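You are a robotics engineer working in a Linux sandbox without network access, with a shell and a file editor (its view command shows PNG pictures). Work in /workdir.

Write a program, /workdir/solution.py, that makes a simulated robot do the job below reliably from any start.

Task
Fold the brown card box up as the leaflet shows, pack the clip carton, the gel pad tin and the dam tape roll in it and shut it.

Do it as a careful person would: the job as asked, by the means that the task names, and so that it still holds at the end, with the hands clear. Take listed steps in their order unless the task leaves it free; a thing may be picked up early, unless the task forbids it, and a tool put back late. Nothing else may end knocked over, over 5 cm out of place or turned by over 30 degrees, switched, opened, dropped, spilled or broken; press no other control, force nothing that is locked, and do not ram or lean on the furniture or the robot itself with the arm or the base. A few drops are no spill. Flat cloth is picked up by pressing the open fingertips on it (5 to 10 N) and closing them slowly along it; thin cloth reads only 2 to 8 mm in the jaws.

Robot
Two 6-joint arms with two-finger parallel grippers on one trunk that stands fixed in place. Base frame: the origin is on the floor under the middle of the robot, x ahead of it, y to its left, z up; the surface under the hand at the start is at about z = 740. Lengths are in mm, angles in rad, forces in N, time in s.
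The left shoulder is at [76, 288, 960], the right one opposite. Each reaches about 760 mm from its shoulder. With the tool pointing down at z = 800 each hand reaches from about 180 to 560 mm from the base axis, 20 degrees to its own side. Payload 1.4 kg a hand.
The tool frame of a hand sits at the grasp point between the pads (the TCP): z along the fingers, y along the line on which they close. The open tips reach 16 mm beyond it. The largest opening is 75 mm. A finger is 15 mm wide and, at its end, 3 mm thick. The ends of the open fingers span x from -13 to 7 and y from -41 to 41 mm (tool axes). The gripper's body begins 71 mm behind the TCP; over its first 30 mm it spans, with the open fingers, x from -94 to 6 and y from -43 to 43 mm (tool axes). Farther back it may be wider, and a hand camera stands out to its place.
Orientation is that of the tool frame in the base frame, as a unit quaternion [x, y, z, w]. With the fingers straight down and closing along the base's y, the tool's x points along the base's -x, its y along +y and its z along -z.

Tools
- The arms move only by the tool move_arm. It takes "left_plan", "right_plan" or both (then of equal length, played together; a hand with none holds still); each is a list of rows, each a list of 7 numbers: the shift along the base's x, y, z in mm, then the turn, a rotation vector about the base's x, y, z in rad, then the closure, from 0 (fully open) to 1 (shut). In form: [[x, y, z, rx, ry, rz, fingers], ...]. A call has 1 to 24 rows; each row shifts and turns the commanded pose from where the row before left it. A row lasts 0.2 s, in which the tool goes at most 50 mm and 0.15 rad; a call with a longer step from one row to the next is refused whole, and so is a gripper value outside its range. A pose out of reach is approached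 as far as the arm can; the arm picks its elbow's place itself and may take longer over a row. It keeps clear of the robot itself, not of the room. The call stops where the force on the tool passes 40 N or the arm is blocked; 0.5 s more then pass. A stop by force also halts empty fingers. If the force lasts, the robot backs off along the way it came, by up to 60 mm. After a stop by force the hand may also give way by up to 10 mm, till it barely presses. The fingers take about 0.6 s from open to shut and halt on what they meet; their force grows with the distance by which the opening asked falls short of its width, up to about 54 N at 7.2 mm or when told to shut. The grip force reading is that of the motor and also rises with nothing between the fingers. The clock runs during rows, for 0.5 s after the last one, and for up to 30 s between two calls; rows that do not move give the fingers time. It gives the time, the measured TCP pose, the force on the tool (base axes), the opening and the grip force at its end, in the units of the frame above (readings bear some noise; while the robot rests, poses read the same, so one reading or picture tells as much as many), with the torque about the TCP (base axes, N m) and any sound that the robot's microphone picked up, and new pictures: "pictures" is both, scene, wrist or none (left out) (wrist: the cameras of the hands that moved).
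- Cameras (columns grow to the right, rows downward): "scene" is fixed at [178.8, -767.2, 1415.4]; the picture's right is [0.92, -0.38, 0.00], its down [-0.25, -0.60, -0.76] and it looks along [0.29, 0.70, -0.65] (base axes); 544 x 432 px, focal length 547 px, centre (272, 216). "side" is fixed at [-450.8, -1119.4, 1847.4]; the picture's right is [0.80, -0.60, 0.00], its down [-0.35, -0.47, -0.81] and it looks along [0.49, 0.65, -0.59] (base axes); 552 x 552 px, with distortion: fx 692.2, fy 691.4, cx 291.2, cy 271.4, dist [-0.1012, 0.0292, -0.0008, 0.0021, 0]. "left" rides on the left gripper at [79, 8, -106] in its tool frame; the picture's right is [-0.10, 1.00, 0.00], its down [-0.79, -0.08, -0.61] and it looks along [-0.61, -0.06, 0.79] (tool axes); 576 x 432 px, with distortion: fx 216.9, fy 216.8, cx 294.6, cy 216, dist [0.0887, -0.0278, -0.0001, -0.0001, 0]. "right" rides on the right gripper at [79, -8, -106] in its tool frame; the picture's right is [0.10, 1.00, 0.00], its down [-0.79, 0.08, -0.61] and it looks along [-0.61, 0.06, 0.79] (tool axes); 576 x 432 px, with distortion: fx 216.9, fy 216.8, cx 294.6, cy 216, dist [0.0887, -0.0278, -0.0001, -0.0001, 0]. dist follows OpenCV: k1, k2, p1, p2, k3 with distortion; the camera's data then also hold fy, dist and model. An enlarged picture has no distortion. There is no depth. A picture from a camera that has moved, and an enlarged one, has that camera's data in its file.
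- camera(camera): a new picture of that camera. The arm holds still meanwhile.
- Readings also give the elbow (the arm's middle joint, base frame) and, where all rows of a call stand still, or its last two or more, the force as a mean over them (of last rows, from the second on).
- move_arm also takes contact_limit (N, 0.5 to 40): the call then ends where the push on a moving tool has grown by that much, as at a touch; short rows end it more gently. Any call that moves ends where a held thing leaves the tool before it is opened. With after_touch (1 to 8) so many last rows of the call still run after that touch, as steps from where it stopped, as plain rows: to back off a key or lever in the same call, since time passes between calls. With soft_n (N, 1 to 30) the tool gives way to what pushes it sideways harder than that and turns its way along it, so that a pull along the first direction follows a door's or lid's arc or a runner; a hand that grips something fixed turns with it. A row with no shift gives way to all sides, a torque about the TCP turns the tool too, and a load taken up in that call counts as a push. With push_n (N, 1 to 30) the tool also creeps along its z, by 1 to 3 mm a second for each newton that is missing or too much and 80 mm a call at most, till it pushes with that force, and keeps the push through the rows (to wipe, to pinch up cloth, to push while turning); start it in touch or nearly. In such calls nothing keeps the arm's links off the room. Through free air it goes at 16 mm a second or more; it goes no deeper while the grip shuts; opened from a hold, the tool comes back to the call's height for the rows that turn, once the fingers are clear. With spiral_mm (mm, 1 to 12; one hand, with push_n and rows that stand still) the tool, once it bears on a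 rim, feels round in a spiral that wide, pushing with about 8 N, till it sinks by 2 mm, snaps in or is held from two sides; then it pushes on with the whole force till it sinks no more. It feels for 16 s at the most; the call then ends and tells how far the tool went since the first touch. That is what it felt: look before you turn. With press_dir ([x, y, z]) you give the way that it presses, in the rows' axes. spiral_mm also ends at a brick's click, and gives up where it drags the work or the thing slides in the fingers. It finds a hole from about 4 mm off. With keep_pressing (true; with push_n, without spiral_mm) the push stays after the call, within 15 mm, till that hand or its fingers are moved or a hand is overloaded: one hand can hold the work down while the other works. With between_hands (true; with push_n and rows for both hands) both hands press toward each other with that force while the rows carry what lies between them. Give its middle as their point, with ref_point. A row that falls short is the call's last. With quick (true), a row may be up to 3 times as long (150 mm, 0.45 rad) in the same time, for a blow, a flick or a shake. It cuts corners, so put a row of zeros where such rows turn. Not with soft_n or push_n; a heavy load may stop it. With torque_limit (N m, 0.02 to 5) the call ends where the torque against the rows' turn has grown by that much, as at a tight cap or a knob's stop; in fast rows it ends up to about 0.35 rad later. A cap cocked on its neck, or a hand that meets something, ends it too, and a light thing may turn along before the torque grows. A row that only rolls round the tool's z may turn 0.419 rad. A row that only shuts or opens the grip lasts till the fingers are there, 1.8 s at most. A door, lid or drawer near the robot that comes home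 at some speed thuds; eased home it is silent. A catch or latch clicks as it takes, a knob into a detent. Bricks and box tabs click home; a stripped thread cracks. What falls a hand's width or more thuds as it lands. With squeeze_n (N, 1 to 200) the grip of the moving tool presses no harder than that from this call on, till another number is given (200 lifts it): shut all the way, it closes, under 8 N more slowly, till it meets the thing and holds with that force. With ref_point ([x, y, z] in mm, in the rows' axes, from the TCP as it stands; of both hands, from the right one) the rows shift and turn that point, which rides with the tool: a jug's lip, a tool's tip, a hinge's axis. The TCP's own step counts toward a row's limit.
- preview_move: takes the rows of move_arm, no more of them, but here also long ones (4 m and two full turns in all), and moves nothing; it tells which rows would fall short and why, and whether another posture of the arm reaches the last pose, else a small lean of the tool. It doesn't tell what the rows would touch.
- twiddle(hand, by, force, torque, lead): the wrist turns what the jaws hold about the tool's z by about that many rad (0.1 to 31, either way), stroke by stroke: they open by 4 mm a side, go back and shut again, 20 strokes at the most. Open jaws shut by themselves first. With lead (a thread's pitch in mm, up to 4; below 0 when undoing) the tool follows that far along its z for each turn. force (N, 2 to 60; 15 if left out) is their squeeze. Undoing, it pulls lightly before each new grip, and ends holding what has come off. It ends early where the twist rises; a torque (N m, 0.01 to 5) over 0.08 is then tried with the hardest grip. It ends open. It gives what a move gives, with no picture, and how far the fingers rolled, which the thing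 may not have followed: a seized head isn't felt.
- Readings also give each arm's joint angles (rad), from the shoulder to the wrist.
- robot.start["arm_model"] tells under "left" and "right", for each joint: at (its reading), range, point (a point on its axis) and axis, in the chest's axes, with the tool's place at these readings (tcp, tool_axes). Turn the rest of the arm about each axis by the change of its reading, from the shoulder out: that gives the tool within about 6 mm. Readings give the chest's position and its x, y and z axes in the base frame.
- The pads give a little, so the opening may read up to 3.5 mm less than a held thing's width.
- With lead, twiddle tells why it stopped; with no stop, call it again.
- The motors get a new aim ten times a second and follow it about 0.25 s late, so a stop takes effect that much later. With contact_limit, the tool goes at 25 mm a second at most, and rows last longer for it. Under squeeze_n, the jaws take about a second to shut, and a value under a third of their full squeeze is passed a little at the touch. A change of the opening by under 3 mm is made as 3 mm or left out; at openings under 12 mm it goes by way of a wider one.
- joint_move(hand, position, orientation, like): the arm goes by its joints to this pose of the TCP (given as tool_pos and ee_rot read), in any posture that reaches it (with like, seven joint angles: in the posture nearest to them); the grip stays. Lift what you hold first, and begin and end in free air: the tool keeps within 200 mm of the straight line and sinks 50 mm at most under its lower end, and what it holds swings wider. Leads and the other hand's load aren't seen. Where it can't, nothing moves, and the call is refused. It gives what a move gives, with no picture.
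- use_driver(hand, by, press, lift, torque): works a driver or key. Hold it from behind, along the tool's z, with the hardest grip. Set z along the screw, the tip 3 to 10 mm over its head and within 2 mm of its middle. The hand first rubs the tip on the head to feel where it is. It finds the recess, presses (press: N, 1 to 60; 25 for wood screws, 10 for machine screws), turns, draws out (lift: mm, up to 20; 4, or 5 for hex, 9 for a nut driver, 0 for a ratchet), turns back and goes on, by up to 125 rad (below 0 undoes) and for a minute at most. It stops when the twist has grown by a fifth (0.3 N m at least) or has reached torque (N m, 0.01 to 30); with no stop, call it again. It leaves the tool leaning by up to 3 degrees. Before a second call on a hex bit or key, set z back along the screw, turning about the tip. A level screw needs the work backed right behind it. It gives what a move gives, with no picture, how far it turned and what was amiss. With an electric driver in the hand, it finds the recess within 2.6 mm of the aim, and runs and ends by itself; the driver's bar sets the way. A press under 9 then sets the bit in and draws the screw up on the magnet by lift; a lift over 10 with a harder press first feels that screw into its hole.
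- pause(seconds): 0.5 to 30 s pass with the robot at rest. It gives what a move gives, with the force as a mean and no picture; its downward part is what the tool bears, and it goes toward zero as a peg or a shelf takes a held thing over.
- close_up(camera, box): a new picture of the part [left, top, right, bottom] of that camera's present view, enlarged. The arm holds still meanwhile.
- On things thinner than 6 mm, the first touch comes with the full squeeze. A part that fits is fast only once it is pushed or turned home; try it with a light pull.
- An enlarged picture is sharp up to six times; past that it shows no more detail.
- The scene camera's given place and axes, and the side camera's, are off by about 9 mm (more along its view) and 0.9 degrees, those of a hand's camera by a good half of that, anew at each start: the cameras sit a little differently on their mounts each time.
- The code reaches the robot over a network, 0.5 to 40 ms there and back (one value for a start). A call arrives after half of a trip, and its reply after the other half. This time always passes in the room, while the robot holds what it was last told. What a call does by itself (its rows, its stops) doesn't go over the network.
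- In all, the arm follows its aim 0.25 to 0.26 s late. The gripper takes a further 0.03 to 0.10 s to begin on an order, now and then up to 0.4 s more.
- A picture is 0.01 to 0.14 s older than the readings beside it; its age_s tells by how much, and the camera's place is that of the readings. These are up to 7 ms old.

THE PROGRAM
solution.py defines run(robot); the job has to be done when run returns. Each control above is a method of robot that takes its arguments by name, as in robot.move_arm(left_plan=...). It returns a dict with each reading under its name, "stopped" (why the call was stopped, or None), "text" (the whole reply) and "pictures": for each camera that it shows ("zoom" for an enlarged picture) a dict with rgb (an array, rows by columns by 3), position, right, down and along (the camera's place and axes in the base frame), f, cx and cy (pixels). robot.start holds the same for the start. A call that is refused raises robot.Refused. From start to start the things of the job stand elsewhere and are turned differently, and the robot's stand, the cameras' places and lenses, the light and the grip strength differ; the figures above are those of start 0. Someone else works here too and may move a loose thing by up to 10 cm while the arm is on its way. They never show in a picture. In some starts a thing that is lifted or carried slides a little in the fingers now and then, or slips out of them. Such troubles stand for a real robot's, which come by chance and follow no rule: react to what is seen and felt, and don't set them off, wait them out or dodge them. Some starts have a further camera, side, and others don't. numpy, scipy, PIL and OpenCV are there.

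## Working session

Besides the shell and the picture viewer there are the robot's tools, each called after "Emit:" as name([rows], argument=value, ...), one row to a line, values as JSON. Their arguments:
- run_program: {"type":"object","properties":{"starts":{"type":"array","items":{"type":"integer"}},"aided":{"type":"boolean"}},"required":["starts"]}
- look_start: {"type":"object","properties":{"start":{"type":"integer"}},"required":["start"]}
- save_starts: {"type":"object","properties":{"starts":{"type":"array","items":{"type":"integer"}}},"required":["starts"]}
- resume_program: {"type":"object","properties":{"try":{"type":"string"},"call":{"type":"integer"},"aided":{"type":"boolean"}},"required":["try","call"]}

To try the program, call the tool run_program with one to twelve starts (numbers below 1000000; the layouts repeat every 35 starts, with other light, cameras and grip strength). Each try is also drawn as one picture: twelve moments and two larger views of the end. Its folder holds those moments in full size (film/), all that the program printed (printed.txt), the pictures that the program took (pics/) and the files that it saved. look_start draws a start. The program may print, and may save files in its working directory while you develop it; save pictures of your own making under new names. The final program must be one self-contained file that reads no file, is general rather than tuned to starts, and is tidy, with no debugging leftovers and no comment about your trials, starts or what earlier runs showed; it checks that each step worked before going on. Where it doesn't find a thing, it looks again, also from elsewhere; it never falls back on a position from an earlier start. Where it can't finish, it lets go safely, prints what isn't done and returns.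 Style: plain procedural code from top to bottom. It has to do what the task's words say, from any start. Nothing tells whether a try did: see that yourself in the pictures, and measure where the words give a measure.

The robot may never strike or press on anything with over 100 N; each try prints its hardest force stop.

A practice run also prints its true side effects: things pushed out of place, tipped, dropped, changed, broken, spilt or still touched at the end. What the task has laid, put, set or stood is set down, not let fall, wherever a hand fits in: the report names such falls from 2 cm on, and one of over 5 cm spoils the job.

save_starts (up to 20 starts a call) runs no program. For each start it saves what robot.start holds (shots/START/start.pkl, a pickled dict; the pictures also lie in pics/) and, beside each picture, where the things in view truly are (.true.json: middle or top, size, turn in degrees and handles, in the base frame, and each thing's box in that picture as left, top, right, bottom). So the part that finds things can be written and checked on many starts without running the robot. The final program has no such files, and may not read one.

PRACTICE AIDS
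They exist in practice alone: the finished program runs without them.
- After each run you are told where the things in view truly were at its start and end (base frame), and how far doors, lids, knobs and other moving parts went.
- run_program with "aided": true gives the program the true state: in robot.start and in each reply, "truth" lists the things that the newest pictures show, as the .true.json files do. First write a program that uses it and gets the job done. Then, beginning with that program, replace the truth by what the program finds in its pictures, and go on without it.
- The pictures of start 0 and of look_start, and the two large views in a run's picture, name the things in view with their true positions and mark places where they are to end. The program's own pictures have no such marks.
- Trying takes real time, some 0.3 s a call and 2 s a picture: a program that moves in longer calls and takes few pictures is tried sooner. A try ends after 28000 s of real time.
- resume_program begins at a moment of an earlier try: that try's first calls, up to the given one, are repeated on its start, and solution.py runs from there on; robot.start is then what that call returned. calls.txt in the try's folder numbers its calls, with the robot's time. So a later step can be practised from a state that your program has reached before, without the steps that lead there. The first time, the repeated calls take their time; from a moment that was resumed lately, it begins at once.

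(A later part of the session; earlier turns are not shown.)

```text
truly, parts that move: brown card box left front ear turns from 90 (shut) to 0 (open) degrees: -0 at the start, -8 to 153.9 on the way, 89.6 at the end; brown card box wall top turns from 90 (shut) to 0 (open) degrees: -0 at the start, -0.2 to 98.3 on the way, 90.3 at the end; brown card box inner wall turns from 90 (shut) to 0 (open) degrees: -0 at the start, -0 to 111.6 on the way, 88.9 at the end; brown card box front wall turns from 90 (shut) to 0 (open) degrees: -0 at the start, -3 to 91 on the way, 89.4 at the end; brown card box left side turns from 90 (shut) to 0 (open) degrees: 0 at the start, 0 to 138.4 on the way, 90.8 at the end; brown card box right front ear turns from 90 (shut) to 0 (open) degrees: -0 at the start, -14.1 to 152 on the way, 89.6 at the end; brown card box right side turns from 90 (shut) to 0 (open) degrees: 0 at the start, 0 to 141.3 on the way, 89.3 at the end; brown card box left back ear turns from 90 (shut) to 0 (open) degrees: 0 at the start, -8 to 154 on the way, 89.5 at the end
Drawing back: a move was cut short (stopped in row 18 (right hand): the arm was blocked (hand on something outside); the commanded pose is now the measured one)
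The box is folded, packed and shut.

start 324: the program ran to its end; ended at 1264 s after 440 calls; force stops 1, the hardest at 40 N; side effects: none; picture: runs/118_start324/film.png
truly, at the start (base frame, mm): brown card box middle [475.0, -27.0, 741.0], turned -26.0 degrees; clip carton middle [362.0, -280.0, 750.0], turned -78.0 degrees; brown card box inside top [476.0, -26.0, 743.0], turned -26.0 degrees; gel pad tin middle [541.0, -247.0, 749.0], turned -145.0 degrees; dam tape roll middle [461.0, 353.0, 749.0], turned -136.0 degrees; brown card box inner wall middle [410.0, -161.0, 741.0], turned to 0.0 degrees (shut 90.0, open 0.0); brown card box left side middle [375.0, 22.0, 741.0], turned to -0.0 degrees (shut 90.0, open 0.0); brown card box left back ear middle [417.0, 106.0, 741.0], turned to 0.0 degrees (shut 90.0, open 0.0); brown card box wall top middle [422.0, -136.0, 741.0], turned to -0.0 degrees (shut 90.0, open 0.0); brown card box front wall middle [434.0, -111.0, 741.0], turned to -0.0 degrees (shut 90.0, open 0.0); brown card box left front ear middle [334.0, -63.0, 741.0], turned to -0.0 degrees (shut 90.0, open 0.0); brown card box left lid wing middle [467.0, 183.0, 741.0], turned to 0.0 degrees (shut 90.0, open 0.0); brown card box right front ear middle [533.0, -161.0, 741.0], turned to -0.0 degrees (shut 90.0, open 0.0); brown card box back wall middle [517.0, 57.0, 741.0], turned to -0.0 degrees (shut 90.0, open 0.0); brown card box lid middle [556.0, 137.0, 741.0], turned to -0.0 degrees (shut 90.0, open 0.0); brown card box right side middle [575.0, -76.0, 741.0], turned to -0.0 degrees (shut 90.0, open 0.0)
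truly, at the end (base frame, mm): brown card box middle [380.0, -24.0, 741.0], turned -1.0 degrees; clip carton middle [426.0, -25.0, 753.0], turned 89.0 degrees; brown card box inside top [380.0, -22.0, 743.0], turned -1.0 degrees; gel pad tin middle [374.0, -2.0, 752.0], turned -129.0 degrees; dam tape roll middle [330.0, -41.0, 752.0], turned -136.0 degrees; brown card box left front ear middle [321.0, -88.0, 766.0], turned to 89.6 degrees (shut 90.0, open 0.0); brown card box wall top middle [378.0, -90.0, 791.0], turned to 89.8 degrees (shut 90.0, open 0.0); brown card box front wall middle [378.0, -93.0, 766.0], turned to 89.4 degrees (shut 90.0, open 0.0); brown card box inner wall middle [378.0, -86.0, 766.0], turned to 89.4 degrees (shut 90.0, open 0.0); brown card box lid flap middle [378.0, -82.0, 768.0], turned to 86.0 degrees (shut 90.0, open 0.0); brown card box right front ear middle [436.0, -91.0, 766.0], turned to 89.6 degrees (shut 90.0, open 0.0); brown card box left back ear middle [323.0, 43.0, 766.0], turned to 89.5 degrees (shut 90.0, open 0.0); brown card box back wall middle [381.0, 46.0, 766.0], turned to 87.5 degrees (shut 90.0, open 0.0); brown card box left side middle [293.0, -22.0, 766.0], turned to 90.6 degrees (shut 90.0, open 0.0); brown card box left lid wing middle [297.0, -17.0, 771.0], turned to 88.4 degrees (shut 90.0, open 0.0); brown card box lid middle [380.0, -17.0, 789.0], turned to 93.7 degrees (shut 90.0, open 0.0)
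truly, parts that move: brown card box inner wall turns from 90 (shut) to 0 (open) degrees: 0 at the start, 0 to 111.4 on the way, 89.4 at the end; brown card box left side turns from 90 (shut) to 0 (open) degrees: -0 at the start, -0 to 138.6 on the way, 90.6 at the end; brown card box left back ear turns from 90 (shut) to 0 (open) degrees: 0 at the start, -8.4 to 154 on the way, 89.5 at the end; brown card box wall top turns from 90 (shut) to 0 (open) degrees: -0 at the start, -0.2 to 97.4 on the way, 89.8 at the end; brown card box front wall turns from 90 (shut) to 0 (open) degrees: -0 at the start, -2.2 to 91.2 on the way, 89.4 at the end; brown card box left front ear turns from 90 (shut) to 0 (open) degrees: -0 at the start, -8.4 to 153.7 on the way, 89.6 at the end; brown card box left lid wing turns from 90 (shut) to 0 (open) degrees: 0 at the start, 0 to 150.2 on the way, 88.4 at the end; brown card box right front ear turns from 90 (shut) to 0 (open) degrees: -0 at the start, -11.3 to 154 on the way, 89.6 at the end
Drawing back: a move was cut short (stopped in row 3 (right hand): the force on the tool passed its limit at 40 N (the readings are from after the stop); the commanded pose is now the measured one)
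The box is folded, packed and shut.

start 326: the program ran to its end; ended at 1362 s after 483 calls; force stops 0; side effects: none; picture: runs/118_start326/film.png
truly, at the start (base frame, mm): brown card box middle [423.0, 109.0, 741.0], turned 142.0 degrees; clip carton middle [511.0, -243.0, 750.0], turned -114.0 degrees; brown card box inside top [422.0, 108.0, 743.0], turned 142.0 degrees; gel pad tin middle [402.0, -232.0, 749.0], turned -41.0 degrees; dam tape roll middle [304.0, 317.0, 749.0], turned 80.0 degrees; brown card box left lid wing middle [386.0, -99.0, 741.0], turned to 0.0 degrees (shut 90.0, open 0.0); brown card box lid flap middle [257.0, -100.0, 741.0], turned to 0.0 degrees (shut 90.0, open 0.0); brown card box lid middle [309.0, -34.0, 741.0], turned to 0.0 degrees (shut 90.0, open 0.0); brown card box right side middle [335.0, 178.0, 741.0], turned to 0.0 degrees (shut 90.0, open 0.0); brown card box right back ear middle [278.0, 105.0, 741.0], turned to 0.0 degrees (shut 90.0, open 0.0); brown card box left back ear middle [452.0, -33.0, 741.0], turned to 0.0 degrees (shut 90.0, open 0.0); brown card box right front ear middle [394.0, 252.0, 741.0], turned to -0.0 degrees (shut 90.0, open 0.0); brown card box back wall middle [364.0, 35.0, 741.0], turned to -0.0 degrees (shut 90.0, open 0.0); brown card box right lid wing middle [229.0, 26.0, 741.0], turned to 0.0 degrees (shut 90.0, open 0.0); brown card box front wall middle [481.0, 183.0, 741.0], turned to -0.0 degrees (shut 90.0, open 0.0); brown card box wall top middle [498.0, 204.0, 741.0], turned to -0.0 degrees (shut 90.0, open 0.0)
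truly, at the end (base frame, mm): brown card box middle [383.0, -28.0, 741.0], turned -1.0 degrees; clip carton middle [429.0, -28.0, 753.0], turned -91.0 degrees; brown card box inside top [383.0, -27.0, 743.0], turned -1.0 degrees; dam tape roll middle [333.0, -45.0, 752.0], turned 78.0 degrees; brown card box left front ear middle [325.0, -93.0, 766.0], turned to 89.6 degrees (shut 90.0, open 0.0); brown card box wall top middle [382.0, -95.0, 791.0], turned to 90.3 degrees (shut 90.0, open 0.0); brown card box front wall middle [382.0, -98.0, 766.0], turned to 89.4 degrees (shut 90.0, open 0.0); brown card box inner wall middle [382.0, -91.0, 766.0], turned to 88.9 degrees (shut 90.0, open 0.0); brown card box lid flap middle [382.0, -86.0, 768.0], turned to 85.9 degrees (shut 90.0, open 0.0); brown card box right front ear middle [440.0, -95.0, 766.0], turned to 89.6 degrees (shut 90.0, open 0.0); brown card box left back ear middle [326.0, 39.0, 766.0], turned to 89.4 degrees (shut 90.0, open 0.0); brown card box left side middle [297.0, -27.0, 766.0], turned to 90.0 degrees (shut 90.0, open 0.0); brown card box back wall middle [385.0, 42.0, 766.0], turned to 87.5 degrees (shut 90.0, open 0.0); brown card box left lid wing middle [301.0, -22.0, 771.0], turned to 88.4 degrees (shut 90.0, open 0.0); brown card box lid middle [383.0, -21.0, 789.0], turned to 93.8 degrees (shut 90.0, open 0.0); brown card box right back ear middle [444.0, 36.0, 766.0], turned to 89.4 degrees (shut 90.0, open 0.0)
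truly, parts that move: brown card box left lid wing turns from 90 (shut) to 0 (open) degrees: 0 at the start, 0 to 150.1 on the way, 88.4 at the end; brown card box lid flap turns from 90 (shut) to 0 (open) degrees: 0 at the start, -12.8 to 115.2 on the way, 85.9 at the end; brown card box lid turns from 90 (shut) to 0 (open) degrees: 0 at the start, -2.5 to 93.8 on the way, 93.8 at the end; brown card box right side turns from 90 (shut) to 0 (open) degrees: 0 at the start, 0 to 141.2 on the way, 89.4 at the end; brown card box right back ear turns from 90 (shut) to 0 (open) degrees: 0 at the start, -13.8 to 153.6 on the way, 89.4 at the end; brown card box left back ear turns from 90 (shut) to 0 (open) degrees: 0 at the start, -9.1 to 153.5 on the way, 89.4 at the end; brown card box right front ear turns from 90 (shut) to 0 (open) degrees: -0 at the start, -13.8 to 153 on the way, 89.6 at the end; brown card box back wall turns from 90 (shut) to 0 (open) degrees: -0 at the start, -0.6 to 90.5 on the way, 87.5 at the end
Drawing back: a move was cut short (stopped in row 3 (right hand): the arm was blocked (hand on something outside); the commanded pose is now the measured one)
The box is folded, packed and shut.

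start 328: the program ran to its end; ended at 1364 s after 488 calls; force stops 1, the hardest at 40 N; side effects: none; picture: runs/118_start328/film.png
truly, at the start (base frame, mm): brown card box middle [456.0, 141.0, 741.0], turned 84.0 degrees; clip carton middle [330.0, -236.0, 750.0], turned 161.0 degrees; brown card box inside top [455.0, 141.0, 743.0], turned 84.0 degrees; gel pad tin middle [521.0, -215.0, 749.0], turned -18.0 degrees; dam tape roll middle [467.0, 349.0, 749.0], turned -128.0 degrees; brown card box lid middle [275.0, 162.0, 741.0], turned to -0.0 degrees (shut 90.0, open 0.0); brown card box right lid wing middle [284.0, 262.0, 741.0], turned to 0.0 degrees (shut 90.0, open 0.0); brown card box back wall middle [363.0, 152.0, 741.0], turned to -0.0 degrees (shut 90.0, open 0.0); brown card box lid flap middle [192.0, 171.0, 741.0], turned to -0.0 degrees (shut 90.0, open 0.0); brown card box left lid wing middle [261.0, 62.0, 741.0], turned to 0.0 degrees (shut 90.0, open 0.0); brown card box right back ear middle [376.0, 262.0, 741.0], turned to 0.0 degrees (shut 90.0, open 0.0); brown card box left back ear middle [351.0, 41.0, 741.0], turned to 0.0 degrees (shut 90.0, open 0.0); brown card box right side middle [469.0, 252.0, 741.0], turned to -0.0 degrees (shut 90.0, open 0.0); brown card box left side middle [444.0, 31.0, 741.0], turned to -0.0 degrees (shut 90.0, open 0.0); brown card box front wall middle [550.0, 131.0, 741.0], turned to -0.0 degrees (shut 90.0, open 0.0); brown card box right front ear middle [563.0, 241.0, 741.0], turned to -0.0 degrees (shut 90.0, open 0.0)
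truly, at the end (base frame, mm): brown card box middle [388.0, -25.0, 741.0], turned -2.0 degrees; clip carton middle [433.0, -24.0, 753.0], turned -93.0 degrees; brown card box inside top [388.0, -23.0, 743.0], turned -2.0 degrees; gel pad tin middle [373.0, -1.0, 752.0], turned -64.0 degrees; dam tape roll middle [341.0, -44.0, 752.0], turned -129.0 degrees; brown card box wall top middle [385.0, -91.0, 791.0], turned to 89.4 degrees (shut 90.0, open 0.0); brown card box left front ear middle [328.0, -88.0, 766.0], turned to 89.6 degrees (shut 90.0, open 0.0); brown card box front wall middle [385.0, -94.0, 766.0], turned to 89.4 degrees (shut 90.0, open 0.0); brown card box inner wall middle [385.0, -87.0, 766.0], turned to 89.7 degrees (shut 90.0, open 0.0); brown card box lid flap middle [385.0, -82.0, 767.0], turned to 86.4 degrees (shut 90.0, open 0.0); brown card box right front ear middle [442.0, -93.0, 766.0], turned to 89.6 degrees (shut 90.0, open 0.0); brown card box left back ear middle [332.0, 44.0, 766.0], turned to 89.5 degrees (shut 90.0, open 0.0); brown card box back wall middle [390.0, 45.0, 766.0], turned to 88.1 degrees (shut 90.0, open 0.0); brown card box left side middle [301.0, -21.0, 766.0], turned to 90.8 degrees (shut 90.0, open 0.0); brown card box left lid wing middle [305.0, -17.0, 770.0], turned to 88.7 degrees (shut 90.0, open 0.0); brown card box lid middle [388.0, -18.0, 789.0], turned to 93.4 degrees (shut 90.0, open 0.0)
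truly, parts that move: brown card box lid turns from 90 (shut) to 0 (open) degrees: -0 at the start, -2 to 93.4 on the way, 93.4 at the end; brown card box right lid wing turns from 90 (shut) to 0 (open) degrees: 0 at the start, 0 to 151.2 on the way, 89 at the end; brown card box back wall turns from 90 (shut) to 0 (open) degrees: -0 at the start, -1.7 to 90.5 on the way, 88.1 at the end; brown card box lid flap turns from 90 (shut) to 0 (open) degrees: -0 at the start, -18.7 to 117 on the way, 86.4 at the end; brown card box left lid wing turns from 90 (shut) to 0 (open) degrees: 0 at the start, 0 to 150.2 on the way, 88.7 at the end; brown card box right back ear turns from 90 (shut) to 0 (open) degrees: 0 at the start, -12.4 to 152.7 on the way, 89.5 at the end; brown card box left back ear turns from 90 (shut) to 0 (open) degrees: 0 at the start, -10.3 to 153.8 on the way, 89.5 at the end; brown card box right side turns from 90 (shut) to 0 (open) degrees: -0 at the start, -0.1 to 140.5 on the way, 89.4 at the end
Drawing back: a move was cut short (stopped in row 6 (right hand): the force on the tool passed its limit at 40 N (the readings are from after the stop); the commanded pose is now the measured one)
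The box is folded, packed and shut.

start 331: the program ran to its end; ended at 1338 s after 465 calls; force stops 0; side effects: none; picture: runs/118_start331/film.png
truly, at the start (base frame, mm): brown card box middle [349.0, 143.0, 741.0], turned 40.0 degrees; clip carton middle [301.0, -193.0, 750.0], turned -133.0 degrees; brown card box inside top [348.0, 145.0, 743.0], turned 40.0 degrees; gel pad tin middle [235.0, -85.0, 749.0], turned 164.0 degrees; dam tape roll middle [433.0, 307.0, 749.0], turned 164.0 degrees; brown card box back wall middle [288.0, 215.0, 741.0], turned to -0.0 degrees (shut 90.0, open 0.0); brown card box right back ear middle [373.0, 286.0, 741.0], turned to 0.0 degrees (shut 90.0, open 0.0); brown card box left front ear middle [326.0, -1.0, 741.0], turned to -0.0 degrees (shut 90.0, open 0.0); brown card box lid middle [231.0, 282.0, 741.0], turned to -0.0 degrees (shut 90.0, open 0.0); brown card box right side middle [434.0, 215.0, 741.0], turned to 0.0 degrees (shut 90.0, open 0.0); brown card box right lid wing middle [305.0, 349.0, 741.0], turned to 0.0 degrees (shut 90.0, open 0.0); brown card box left side middle [264.0, 71.0, 741.0], turned to -0.0 degrees (shut 90.0, open 0.0); brown card box left back ear middle [204.0, 142.0, 741.0], turned to 0.0 degrees (shut 90.0, open 0.0); brown card box left lid wing middle [152.0, 219.0, 741.0], turned to 0.0 degrees (shut 90.0, open 0.0); brown card box front wall middle [410.0, 72.0, 741.0], turned to -0.0 degrees (shut 90.0, open 0.0); brown card box lid flap middle [176.0, 346.0, 741.0], turned to 0.0 degrees (shut 90.0, open 0.0)
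truly, at the end (base frame, mm): brown card box middle [383.0, -29.0, 741.0], turned 0.0 degrees; clip carton middle [429.0, -28.0, 753.0], turned -90.0 degrees; brown card box inside top [383.0, -27.0, 743.0], turned 0.0 degrees; gel pad tin middle [374.0, -2.0, 752.0], turned -152.0 degrees; dam tape roll middle [334.0, -46.0, 752.0], turned 163.0 degrees; brown card box left front ear middle [327.0, -95.0, 766.0], turned to 89.6 degrees (shut 90.0, open 0.0); brown card box wall top middle [383.0, -95.0, 791.0], turned to 89.2 degrees (shut 90.0, open 0.0); brown card box front wall middle [383.0, -98.0, 766.0], turned to 89.4 degrees (shut 90.0, open 0.0); brown card box inner wall middle [383.0, -91.0, 766.0], turned to 89.9 degrees (shut 90.0, open 0.0); brown card box lid flap middle [383.0, -86.0, 768.0], turned to 86.0 degrees (shut 90.0, open 0.0); brown card box right front ear middle [441.0, -94.0, 766.0], turned to 89.6 degrees (shut 90.0, open 0.0); brown card box left back ear middle [324.0, 37.0, 766.0], turned to 89.5 degrees (shut 90.0, open 0.0); brown card box back wall middle [383.0, 42.0, 766.0], turned to 87.5 degrees (shut 90.0, open 0.0); brown card box left side middle [297.0, -29.0, 766.0], turned to 90.8 degrees (shut 90.0, open 0.0); brown card box left lid wing middle [301.0, -25.0, 771.0], turned to 88.7 degrees (shut 90.0, open 0.0); brown card box lid middle [383.0, -22.0, 789.0], turned to 93.7 degrees (shut 90.0, open 0.0)
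truly, parts that move: brown card box back wall turns from 90 (shut) to 0 (open) degrees: -0 at the start, -0.6 to 90.5 on the way, 87.5 at the end; brown card box right back ear turns from 90 (shut) to 0 (open) degrees: 0 at the start, -14.2 to 153.5 on the way, 89.4 at the end; brown card box left front ear turns from 90 (shut) to 0 (open) degrees: -0 at the start, -8.6 to 153.9 on the way, 89.6 at the end; brown card box lid turns from 90 (shut) to 0 (open) degrees: -0 at the start, -3.6 to 93.7 on the way, 93.7 at the end; brown card box right side turns from 90 (shut) to 0 (open) degrees: 0 at the start, -0.1 to 141.4 on the way, 89.4 at the end; brown card box right lid wing turns from 90 (shut) to 0 (open) degrees: 0 at the start, 0 to 150.8 on the way, 88.7 at the end; brown card box left side turns from 90 (shut) to 0 (open) degrees: -0 at the start, -0 to 138.7 on the way, 90.8 at the end; brown card box left back ear turns from 90 (shut) to 0 (open) degrees: 0 at the start, -8.5 to 153.9 on the way, 89.5 at the end
Drawing back: a move was cut short (out of reach)
The box is folded, packed and shut.

start 334: the program ran to its end; ended at 1288 s after 456 calls; force stops 1, the hardest at 40 N; side effects: none; picture: runs/118_start334/film.png
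truly, at the start (base frame, mm): brown card box middle [461.0, 2.0, 741.0], turned -178.0 degrees; clip carton middle [331.0, -407.0, 750.0], turned 138.0 degrees; brown card box inside top [461.0, 0.0, 743.0], turned -178.0 degrees; gel pad tin middle [306.0, -292.0, 749.0], turned 158.0 degrees; dam tape roll middle [437.0, 249.0, 749.0], turned -169.0 degrees; brown card box right lid wing middle [368.0, -187.0, 741.0], turned to 0.0 degrees (shut 90.0, open 0.0); brown card box right back ear middle [354.0, -96.0, 741.0], turned to 0.0 degrees (shut 90.0, open 0.0); brown card box lid middle [468.0, -180.0, 741.0], turned to -0.0 degrees (shut 90.0, open 0.0); brown card box lid flap middle [471.0, -264.0, 741.0], turned to 0.0 degrees (shut 90.0, open 0.0); brown card box back wall middle [465.0, -92.0, 741.0], turned to -0.0 degrees (shut 90.0, open 0.0); brown card box right side middle [350.0, -2.0, 741.0], turned to -0.0 degrees (shut 90.0, open 0.0); brown card box left lid wing middle [569.0, -180.0, 741.0], turned to 0.0 degrees (shut 90.0, open 0.0); brown card box left back ear middle [576.0, -87.0, 741.0], turned to 0.0 degrees (shut 90.0, open 0.0); brown card box right front ear middle [347.0, 92.0, 741.0], turned to -0.0 degrees (shut 90.0, open 0.0); brown card box left side middle [573.0, 6.0, 741.0], turned to -0.0 degrees (shut 90.0, open 0.0); brown card box front wall middle [458.0, 95.0, 741.0], turned to -0.0 degrees (shut 90.0, open 0.0)
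truly, at the end (base frame, mm): brown card box middle [372.0, -28.0, 741.0], turned -1.0 degrees; clip carton middle [419.0, -30.0, 753.0], turned -95.0 degrees; brown card box inside top [372.0, -26.0, 743.0], turned -1.0 degrees; gel pad tin middle [363.0, -3.0, 752.0], turned 157.0 degrees; brown card box wall top middle [371.0, -94.0, 791.0], turned to 89.5 degrees (shut 90.0, open 0.0); brown card box left front ear middle [314.0, -93.0, 765.0], turned to 89.6 degrees (shut 90.0, open 0.0); brown card box front wall middle [370.0, -97.0, 766.0], turned to 89.4 degrees (shut 90.0, open 0.0); brown card box inner wall middle [371.0, -90.0, 766.0], turned to 89.6 degrees (shut 90.0, open 0.0); brown card box lid flap middle [371.0, -86.0, 768.0], turned to 86.3 degrees (shut 90.0, open 0.0); brown card box left back ear middle [315.0, 39.0, 765.0], turned to 89.5 degrees (shut 90.0, open 0.0); brown card box left side middle [286.0, -26.0, 766.0], turned to 91.2 degrees (shut 90.0, open 0.0); brown card box left lid wing middle [290.0, -22.0, 771.0], turned to 88.9 degrees (shut 90.0, open 0.0); brown card box back wall middle [374.0, 42.0, 766.0], turned to 87.5 degrees (shut 90.0, open 0.0); brown card box lid middle [372.0, -21.0, 790.0], turned to 93.4 degrees (shut 90.0, open 0.0); brown card box right back ear middle [433.0, 36.0, 766.0], turned to 89.4 degrees (shut 90.0, open 0.0); brown card box right side middle [459.0, -30.0, 766.0], turned to 89.3 degrees (shut 90.0, open 0.0)
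truly, parts that move: brown card box right lid wing turns from 90 (shut) to 0 (open) degrees: 0 at the start, 0 to 151.4 on the way, 88.9 at the end; brown card box right back ear turns from 90 (shut) to 0 (open) degrees: 0 at the start, -9.5 to 153.9 on the way, 89.4 at the end; brown card box lid turns from 90 (shut) to 0 (open) degrees: -0 at the start, -1.3 to 93.4 on the way, 93.4 at the end; brown card box lid flap turns from 90 (shut) to 0 (open) degrees: 0 at the start, -19.3 to 114.9 on the way, 86.3 at the end; brown card box back wall turns from 90 (shut) to 0 (open) degrees: -0 at the start, -1.1 to 90.5 on the way, 87.5 at the end; brown card box right side turns from 90 (shut) to 0 (open) degrees: -0 at the start, -0 to 139.1 on the way, 89.3 at the end; brown card box left lid wing turns from 90 (shut) to 0 (open) degrees: 0 at the start, 0 to 150.6 on the way, 88.9 at the end; brown card box left back ear turns from 90 (shut) to 0 (open) degrees: 0 at the start, -10.1 to 154 on the way, 89.5 at the end
Drawing back: a move was cut short (stopped in row 13 (right hand): the force on the tool passed its limit at 40 N (the readings are from after the stop); the commanded pose is now the measured one)
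Drawing back: a move was cut short (stopped in row 1 (right hand): the held thing left the tool; the commanded pose is now the measured one)
The box is folded, packed and shut.

start 336: the program ran to its end; ended at 1242 s after 438 calls; force stops 0; side effects: none; picture: runs/118_start336/film.png
truly, at the start (base frame, mm): brown card box middle [439.0, -103.0, 741.0], turned -85.0 degrees; clip carton middle [464.0, -298.0, 750.0], turned -149.0 degrees; brown card box inside top [440.0, -103.0, 743.0], turned -85.0 degrees; gel pad tin middle [451.0, -403.0, 749.0], turned 82.0 degrees; dam tape roll middle [440.0, 94.0, 749.0], turned 75.0 degrees; brown card box left front ear middle [335.0, 0.0, 741.0], turned to -0.0 degrees (shut 90.0, open 0.0); brown card box right front ear middle [353.0, -221.0, 741.0], turned to -0.0 degrees (shut 90.0, open 0.0); brown card box inner wall middle [290.0, -115.0, 741.0], turned to -0.0 degrees (shut 90.0, open 0.0); brown card box wall top middle [317.0, -113.0, 741.0], turned to -0.0 degrees (shut 90.0, open 0.0); brown card box right side middle [448.0, -214.0, 741.0], turned to 0.0 degrees (shut 90.0, open 0.0); brown card box front wall middle [345.0, -110.0, 741.0], turned to -0.0 degrees (shut 90.0, open 0.0); brown card box left side middle [430.0, 8.0, 741.0], turned to 0.0 degrees (shut 90.0, open 0.0); brown card box right back ear middle [540.0, -206.0, 741.0], turned to 0.0 degrees (shut 90.0, open 0.0); brown card box left back ear middle [522.0, 15.0, 741.0], turned to 0.0 degrees (shut 90.0, open 0.0); brown card box back wall middle [532.0, -95.0, 741.0], turned to -0.0 degrees (shut 90.0, open 0.0); brown card box right lid wing middle [631.0, -188.0, 741.0], turned to 0.0 degrees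 (shut 90.0, open 0.0)
truly, at the end (base frame, mm): brown card box middle [389.0, -30.0, 741.0], turned -1.0 degrees; clip carton middle [436.0, -30.0, 753.0], turned -93.0 degrees; brown card box inside top [389.0, -28.0, 743.0], turned -1.0 degrees; gel pad tin middle [378.0, -2.0, 752.0], turned 82.0 degrees; dam tape roll middle [341.0, -49.0, 752.0], turned 79.0 degrees; brown card box left front ear middle [331.0, -95.0, 766.0], turned to 89.6 degrees (shut 90.0, open 0.0); brown card box wall top middle [388.0, -96.0, 791.0], turned to 89.7 degrees (shut 90.0, open 0.0); brown card box front wall middle [388.0, -99.0, 766.0], turned to 89.4 degrees (shut 90.0, open 0.0); brown card box inner wall middle [388.0, -92.0, 766.0], turned to 89.4 degrees (shut 90.0, open 0.0); brown card box lid flap middle [388.0, -88.0, 767.0], turned to 85.7 degrees (shut 90.0, open 0.0); brown card box left back ear middle [332.0, 37.0, 766.0], turned to 89.5 degrees (shut 90.0, open 0.0); brown card box back wall middle [391.0, 40.0, 766.0], turned to 87.7 degrees (shut 90.0, open 0.0); brown card box left side middle [303.0, -28.0, 766.0], turned to 89.7 degrees (shut 90.0, open 0.0); brown card box left lid wing middle [307.0, -24.0, 770.0], turned to 88.8 degrees (shut 90.0, open 0.0); brown card box lid middle [389.0, -23.0, 789.0], turned to 94.0 degrees (shut 90.0, open 0.0); brown card box right back ear middle [450.0, 35.0, 766.0], turned to 89.4 degrees (shut 90.0, open 0.0)
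truly, parts that move: brown card box left front ear turns from 90 (shut) to 0 (open) degrees: -0 at the start, -8.3 to 154 on the way, 89.6 at the end; brown card box right front ear turns from 90 (shut) to 0 (open) degrees: -0 at the start, -15.4 to 153.8 on the way, 89.6 at the end; brown card box inner wall turns from 90 (shut) to 0 (open) degrees: -0 at the start, -0 to 110.5 on the way, 89.4 at the end; brown card box wall top turns from 90 (shut) to 0 (open) degrees: -0 at the start, -0.1 to 98.4 on the way, 89.7 at the end; brown card box right side turns from 90 (shut) to 0 (open) degrees: 0 at the start, 0 to 141.9 on the way, 89.5 at the end; brown card box front wall turns from 90 (shut) to 0 (open) degrees: -0 at the start, -4.5 to 91.1 on the way, 89.4 at the end; brown card box left side turns from 90 (shut) to 0 (open) degrees: 0 at the start, 0 to 138.6 on the way, 89.7 at the end; brown card box right back ear turns from 90 (shut) to 0 (open) degrees: 0 at the start, -15.3 to 149.7 on the way, 89.4 at the end
The box is folded, packed and shut.

start 339: the program ran to its end; ended at 1226 s after 426 calls; force stops 0; side effects: none; picture: runs/118_start339/film.png
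truly, at the start (base frame, mm): brown card box middle [380.0, 81.0, 741.0], turned -52.0 degrees; clip carton middle [694.0, -174.0, 750.0], turned 141.0 degrees; brown card box inside top [381.0, 82.0, 743.0], turned -52.0 degrees; gel pad tin middle [469.0, -201.0, 749.0], turned -180.0 degrees; dam tape roll middle [395.0, 365.0, 749.0], turned -55.0 degrees; brown card box left side middle [312.0, 169.0, 741.0], turned to 0.0 degrees (shut 90.0, open 0.0); brown card box left front ear middle [237.0, 111.0, 741.0], turned to -0.0 degrees (shut 90.0, open 0.0); brown card box left back ear middle [386.0, 226.0, 741.0], turned to 0.0 degrees (shut 90.0, open 0.0); brown card box front wall middle [306.0, 24.0, 741.0], turned to -0.0 degrees (shut 90.0, open 0.0); brown card box wall top middle [284.0, 7.0, 741.0], turned to -0.0 degrees (shut 90.0, open 0.0); brown card box back wall middle [454.0, 138.0, 741.0], turned to -0.0 degrees (shut 90.0, open 0.0); brown card box inner wall middle [262.0, -10.0, 741.0], turned to 0.0 degrees (shut 90.0, open 0.0); brown card box left lid wing middle [466.0, 274.0, 741.0], turned to 0.0 degrees (shut 90.0, open 0.0); brown card box right side middle [448.0, -7.0, 741.0], turned to -0.0 degrees (shut 90.0, open 0.0); brown card box lid middle [525.0, 192.0, 741.0], turned to -0.0 degrees (shut 90.0, open 0.0); brown card box right front ear middle [373.0, -65.0, 741.0], turned to -0.0 degrees (shut 90.0, open 0.0)
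truly, at the end (base frame, mm): brown card box middle [388.0, -23.0, 741.0], turned -3.0 degrees; clip carton middle [433.0, -23.0, 753.0], turned -93.0 degrees; brown card box inside top [388.0, -21.0, 743.0], turned -3.0 degrees; gel pad tin middle [378.0, 4.0, 752.0], turned 180.0 degrees; dam tape roll middle [338.0, -41.0, 752.0], turned -57.0 degrees; brown card box wall top middle [384.0, -89.0, 790.0], turned to 91.5 degrees (shut 90.0, open 0.0); brown card box left front ear middle [327.0, -85.0, 766.0], turned to 89.6 degrees (shut 90.0, open 0.0); brown card box front wall middle [384.0, -92.0, 766.0], turned to 89.4 degrees (shut 90.0, open 0.0); brown card box inner wall middle [384.0, -85.0, 766.0], turned to 87.7 degrees (shut 90.0, open 0.0); brown card box lid flap middle [384.0, -80.0, 764.0], turned to 84.5 degrees (shut 90.0, open 0.0); brown card box right front ear middle [441.0, -92.0, 766.0], turned to 89.6 degrees (shut 90.0, open 0.0); brown card box left back ear middle [333.0, 46.0, 766.0], turned to 89.5 degrees (shut 90.0, open 0.0); brown card box back wall middle [392.0, 47.0, 766.0], turned to 87.6 degrees (shut 90.0, open 0.0); brown card box left side middle [302.0, -18.0, 766.0], turned to 90.5 degrees (shut 90.0, open 0.0); brown card box left lid wing middle [306.0, -13.0, 769.0], turned to 88.0 degrees (shut 90.0, open 0.0); brown card box lid middle [388.0, -16.0, 787.0], turned to 95.2 degrees (shut 90.0, open 0.0)
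truly, parts that move: brown card box left side turns from 90 (shut) to 0 (open) degrees: 0 at the start, 0 to 139 on the way, 90.5 at the end; brown card box left front ear turns from 90 (shut) to 0 (open) degrees: -0 at the start, -9.2 to 153.8 on the way, 89.6 at the end; brown card box left back ear turns from 90 (shut) to 0 (open) degrees: 0 at the start, -9.2 to 153.9 on the way, 89.5 at the end; brown card box front wall turns from 90 (shut) to 0 (open) degrees: -0 at the start, -1.7 to 90.9 on the way, 89.4 at the end; brown card box wall top turns from 90 (shut) to 0 (open) degrees: -0 at the start, -0.4 to 98.5 on the way, 91.5 at the end; brown card box back wall turns from 90 (shut) to 0 (open) degrees: -0 at the start, -1.2 to 90.5 on the way, 87.6 at the end; brown card box inner wall turns from 90 (shut) to 0 (open) degrees: 0 at the start, 0 to 108.2 on the way, 87.7 at the end; brown card box left lid wing turns from 90 (shut) to 0 (open) degrees: 0 at the start, 0 to 148.7 on the way, 88 at the end
The box is folded, packed and shut.

start 342: the program ran to its end; ended at 1465 s after 522 calls; force stops 0; side effects: none; picture: runs/118_start342/film.png
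truly, at the start (base frame, mm): brown card box middle [449.0, 90.0, 741.0], turned -56.0 degrees; clip carton middle [580.0, -178.0, 750.0], turned -101.0 degrees; brown card box inside top [451.0, 91.0, 743.0], turned -56.0 degrees; gel pad tin middle [369.0, -178.0, 749.0], turned -98.0 degrees; dam tape roll middle [483.0, 366.0, 749.0], turned -117.0 degrees; brown card box left side middle [386.0, 182.0, 741.0], turned to -0.0 degrees (shut 90.0, open 0.0); brown card box left front ear middle [308.0, 128.0, 741.0], turned to -0.0 degrees (shut 90.0, open 0.0); brown card box left back ear middle [463.0, 235.0, 741.0], turned to 0.0 degrees (shut 90.0, open 0.0); brown card box front wall middle [372.0, 37.0, 741.0], turned to -0.0 degrees (shut 90.0, open 0.0); brown card box wall top middle [349.0, 21.0, 741.0], turned to -0.0 degrees (shut 90.0, open 0.0); brown card box inner wall middle [326.0, 6.0, 741.0], turned to 0.0 degrees (shut 90.0, open 0.0); brown card box back wall middle [526.0, 143.0, 741.0], turned to -0.0 degrees (shut 90.0, open 0.0); brown card box left lid wing middle [545.0, 278.0, 741.0], turned to 0.0 degrees (shut 90.0, open 0.0); brown card box right side middle [512.0, -1.0, 741.0], turned to -0.0 degrees (shut 90.0, open 0.0); brown card box lid middle [599.0, 194.0, 741.0], turned to -0.0 degrees (shut 90.0, open 0.0); brown card box right front ear middle [434.0, -55.0, 741.0], turned to -0.0 degrees (shut 90.0, open 0.0)
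truly, at the end (base frame, mm): brown card box middle [384.0, -25.0, 741.0], turned -1.0 degrees; clip carton middle [432.0, -26.0, 753.0], turned -92.0 degrees; brown card box inside top [384.0, -24.0, 743.0], turned -1.0 degrees; gel pad tin middle [375.0, 2.0, 752.0], turned -98.0 degrees; dam tape roll middle [337.0, -41.0, 752.0], turned -121.0 degrees; brown card box left front ear middle [326.0, -90.0, 766.0], turned to 89.6 degrees (shut 90.0, open 0.0); brown card box wall top middle [383.0, -91.0, 791.0], turned to 89.9 degrees (shut 90.0, open 0.0); brown card box front wall middle [383.0, -95.0, 766.0], turned to 89.4 degrees (shut 90.0, open 0.0); brown card box inner wall middle [383.0, -87.0, 766.0], turned to 89.3 degrees (shut 90.0, open 0.0); brown card box lid flap middle [384.0, -83.0, 769.0], turned to 86.5 degrees (shut 90.0, open 0.0); brown card box right front ear middle [441.0, -92.0, 766.0], turned to 89.6 degrees (shut 90.0, open 0.0); brown card box left back ear middle [326.0, 42.0, 766.0], turned to 89.4 degrees (shut 90.0, open 0.0); brown card box back wall middle [385.0, 45.0, 766.0], turned to 87.4 degrees (shut 90.0, open 0.0); brown card box left side middle [298.0, -24.0, 766.0], turned to 90.1 degrees (shut 90.0, open 0.0); brown card box left lid wing middle [302.0, -20.0, 771.0], turned to 88.0 degrees (shut 90.0, open 0.0); brown card box lid middle [384.0, -18.0, 790.0], turned to 93.1 degrees (shut 90.0, open 0.0)
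truly, parts that move: brown card box left side turns from 90 (shut) to 0 (open) degrees: -0 at the start, -0 to 139.7 on the way, 90.1 at the end; brown card box left front ear turns from 90 (shut) to 0 (open) degrees: -0 at the start, -10.7 to 153.9 on the way, 89.6 at the end; brown card box left back ear turns from 90 (shut) to 0 (open) degrees: 0 at the start, -10.7 to 153.9 on the way, 89.4 at the end; brown card box front wall turns from 90 (shut) to 0 (open) degrees: -0 at the start, -1.1 to 91.2 on the way, 89.4 at the end; brown card box wall top turns from 90 (shut) to 0 (open) degrees: -0 at the start, -0.5 to 98.6 on the way, 89.9 at the end; brown card box inner wall turns from 90 (shut) to 0 (open) degrees: 0 at the start, 0 to 110 on the way, 89.3 at the end; brown card box back wall turns from 90 (shut) to 0 (open) degrees: -0 at the start, -1.1 to 90.5 on the way, 87.4 at the end; brown card box left lid wing turns from 90 (shut) to 0 (open) degrees: 0 at the start, 0 to 149.3 on the way, 88 at the end
Drawing back: the clip carton does not stay in its place
Drawing back: the clip carton does not stay in its place
The box is folded, packed and shut.

start 344: the program ran to its end; ended at 1266 s after 445 calls; force stops 0; side effects: none; picture: runs/118_start344/film.png
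truly, at the start (base frame, mm): brown card box middle [365.0, 159.0, 741.0], turned -128.0 degrees; clip carton middle [270.0, -55.0, 750.0], turned 13.0 degrees; brown card box inside top [367.0, 158.0, 743.0], turned -128.0 degrees; gel pad tin middle [262.0, -209.0, 749.0], turned -128.0 degrees; dam tape roll middle [224.0, 369.0, 749.0], turned 138.0 degrees; brown card box front wall middle [291.0, 216.0, 741.0], turned to -0.0 degrees (shut 90.0, open 0.0); brown card box wall top middle [269.0, 233.0, 741.0], turned to -0.0 degrees (shut 90.0, open 0.0); brown card box inner wall middle [247.0, 250.0, 741.0], turned to -0.0 degrees (shut 90.0, open 0.0); brown card box left front ear middle [358.0, 305.0, 741.0], turned to -0.0 degrees (shut 90.0, open 0.0); brown card box left side middle [433.0, 247.0, 741.0], turned to 0.0 degrees (shut 90.0, open 0.0); brown card box right back ear middle [372.0, 14.0, 741.0], turned to 0.0 degrees (shut 90.0, open 0.0); brown card box right side middle [298.0, 71.0, 741.0], turned to 0.0 degrees (shut 90.0, open 0.0); brown card box right front ear middle [222.0, 129.0, 741.0], turned to -0.0 degrees (shut 90.0, open 0.0); brown card box back wall middle [440.0, 102.0, 741.0], turned to -0.0 degrees (shut 90.0, open 0.0); brown card box right lid wing middle [451.0, -33.0, 741.0], turned to 0.0 degrees (shut 90.0, open 0.0); brown card box left back ear middle [507.0, 190.0, 741.0], turned to 0.0 degrees (shut 90.0, open 0.0)
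truly, at the end (base frame, mm): brown card box middle [400.0, -26.0, 741.0], turned 1.0 degrees; clip carton middle [447.0, -28.0, 753.0], turned 92.0 degrees; brown card box inside top [400.0, -24.0, 743.0], turned 1.0 degrees; gel pad tin middle [388.0, -1.0, 752.0], turned -129.0 degrees; dam tape roll middle [358.0, -46.0, 752.0], turned 136.0 degrees; brown card box left front ear middle [344.0, -93.0, 766.0], turned to 89.6 degrees (shut 90.0, open 0.0); brown card box wall top middle [401.0, -92.0, 791.0], turned to 89.8 degrees (shut 90.0, open 0.0); brown card box front wall middle [402.0, -95.0, 766.0], turned to 89.4 degrees (shut 90.0, open 0.0); brown card box inner wall middle [401.0, -88.0, 766.0], turned to 89.4 degrees (shut 90.0, open 0.0); brown card box lid flap middle [401.0, -84.0, 768.0], turned to 86.9 degrees (shut 90.0, open 0.0); brown card box right front ear middle [459.0, -91.0, 766.0], turned to 89.6 degrees (shut 90.0, open 0.0); brown card box left back ear middle [340.0, 39.0, 766.0], turned to 89.7 degrees (shut 90.0, open 0.0); brown card box left side middle [314.0, -27.0, 766.0], turned to 89.4 degrees (shut 90.0, open 0.0); brown card box left lid wing middle [318.0, -23.0, 771.0], turned to 88.8 degrees (shut 90.0, open 0.0); brown card box back wall middle [399.0, 44.0, 766.0], turned to 88.1 degrees (shut 90.0, open 0.0); brown card box lid middle [400.0, -19.0, 789.0], turned to 93.0 degrees (shut 90.0, open 0.0)
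truly, parts that move: brown card box front wall turns from 90 (shut) to 0 (open) degrees: -0 at the start, -2.1 to 91 on the way, 89.4 at the end; brown card box wall top turns from 90 (shut) to 0 (open) degrees: -0 at the start, -0.4 to 97.3 on the way, 89.8 at the end; brown card box inner wall turns from 90 (shut) to 0 (open) degrees: -0 at the start, -0 to 107.9 on the way, 89.4 at the end; brown card box left front ear turns from 90 (shut) to 0 (open) degrees: -0 at the start, -9 to 154.2 on the way, 89.6 at the end; brown card box left side turns from 90 (shut) to 0 (open) degrees: 0 at the start, 0 to 138.9 on the way, 89.4 at the end; brown card box right back ear turns from 90 (shut) to 0 (open) degrees: 0 at the start, -8.8 to 154.3 on the way, 89.4 at the end; brown card box right side turns from 90 (shut) to 0 (open) degrees: 0 at the start, 0 to 138.8 on the way, 89.4 at the end; brown card box right front ear turns from 90 (shut) to 0 (open) degrees: -0 at the start, -8.8 to 154 on the way, 89.6 at the end
The box is folded, packed and shut.
```

```bash
cd /workdir && for s in 317 326 334; do echo == $s; ls runs/118_start$s/pics | tail -14 | tr '\n' ' '; echo; ls runs/118_start$s/film | tr '\n' ' '; echo; done; cat sheet.py | head -30
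```

```text
== 317
423_left.json 423_left.png 434_left.json 434_left.png 434_right.json 434_right.png 435_zoom.json 435_zoom.png 462_left.json 462_left.png 462_right.json 462_right.png 463_zoom.json 463_zoom.png 
00_0s.png 01_34s.png 02_72s.png 03_130s.png 04_188s.png 05_268s.png 06_379s.png 07_534s.png 08_702s.png 09_879s.png 10_1019s.png 11_1181s.png 
== 326
490_left.json 490_left.png 501_left.json 501_left.png 501_right.json 501_right.png 502_zoom.json 502_zoom.png 529_left.json 529_left.png 529_right.json 529_right.png 530_zoom.json 530_zoom.png 
00_0s.png 01_37s.png 02_99s.png 03_151s.png 04_208s.png 05_303s.png 06_474s.png 07_667s.png 08_835s.png 09_977s.png 10_1205s.png 11_1362s.png 
== 334
469_left.json 469_left.png 478_left.json 478_left.png 478_right.json 478_right.png 479_zoom.json 479_zoom.png 506_left.json 506_left.png 506_right.json 506_right.png 507_zoom.json 507_zoom.png 
00_0s.png 01_40s.png 02_91s.png 03_136s.png 04_230s.png 05_307s.png 06_483s.png 07_670s.png 08_829s.png 09_970s.png 10_1124s.png 11_1288s.png 
import sys,glob,cv2,numpy as np,os
def last():
    return sorted(glob.glob('/workdir/runs/*'),key=os.path.getmtime)[-1]
a=sys.argv[1:]
d=last() if not a or a[0]=='-' else glob.glob(f'/workdir/runs/{a[0]}_*')[0]
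fs=[f for f in sorted(glob.glob(d+'/pics/*.png')) if not os.path.basename(f).startswith('000')]
sel=a[1] if len(a)>1 else ':'
fs=eval('fs['+sel+']') if ':' in sel else [fs[int(i)] for i in sel.split(',')]
cols=int(a[2]) if len(a)>2 else 3; sc=float(a[3]) if len(a)>3 else 1
ims=[]
for f in fs:
    im=cv2.imread(f); im=cv2.resize(im,(int(544*sc),int(432*sc)),interpolation=cv2.INTER_AREA); im=(255*(im/255.)**0.8).astype(np.uint8)
    cv2.putText(im,os.path.basename(f)[:-4],(3,14),0,.5,(0,0,255),1); ims.append(im)
while len(ims)%cols: ims.append(np.zeros_like(ims[0]))
cv2.imwrite('/workdir/pics/s.png',np.vstack([np.hstack(ims[i:i+cols]) for i in range(0,len(ims),cols)]))
print(d,len(fs))
```

```bash
cd /workdir && for s in 319 322 324 326 328 331 334 342; do echo == $s; grep -n -i "stop\|block\|reach\|left the tool" runs/118_start$s/calls.txt | cut -c1-220 | head -8; done; head -5 runs/118_start319/calls.txt | cut -c1-300
```

```text
== 319
== 322
== 324
== 326
== 328
== 331
== 334
== 342
1 3.3 s move_arm
2 10.9 s move_arm
3 17.6 s move_arm
4 18.5 s move_arm
5 23.0 s move_arm
```

```bash
cd /workdir && cat > t42.py <<'E'
import sys,glob,cv2,numpy as np,os
run=sys.argv[1]; rows=[]
for s in sys.argv[2:]:
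    d=f'runs/{run}_start{s}'
    fs=sorted(glob.glob(d+'/pics/*.png'))
    z=[f for f in fs if 'zoom' in f]
    sel=[z[-3],z[-2],z[-1]]
    ims=[]
    for f in sel:
        im=cv2.imread(f); im=cv2.resize(im,(544,432),interpolation=cv2.INTER_AREA); im=(255*(im/255.)**0.8).astype(np.uint8)
        cv2.putText(im,s+' '+os.path.basename(f)[:-4],(3,14),0,.5,(0,0,255),1); ims.append(im)
    rows.append(np.hstack(ims))
cv2.imwrite('pics/s.png',np.vstack(rows))
E
python t42.py 118 317 326 334
```

```text
(no output)
```

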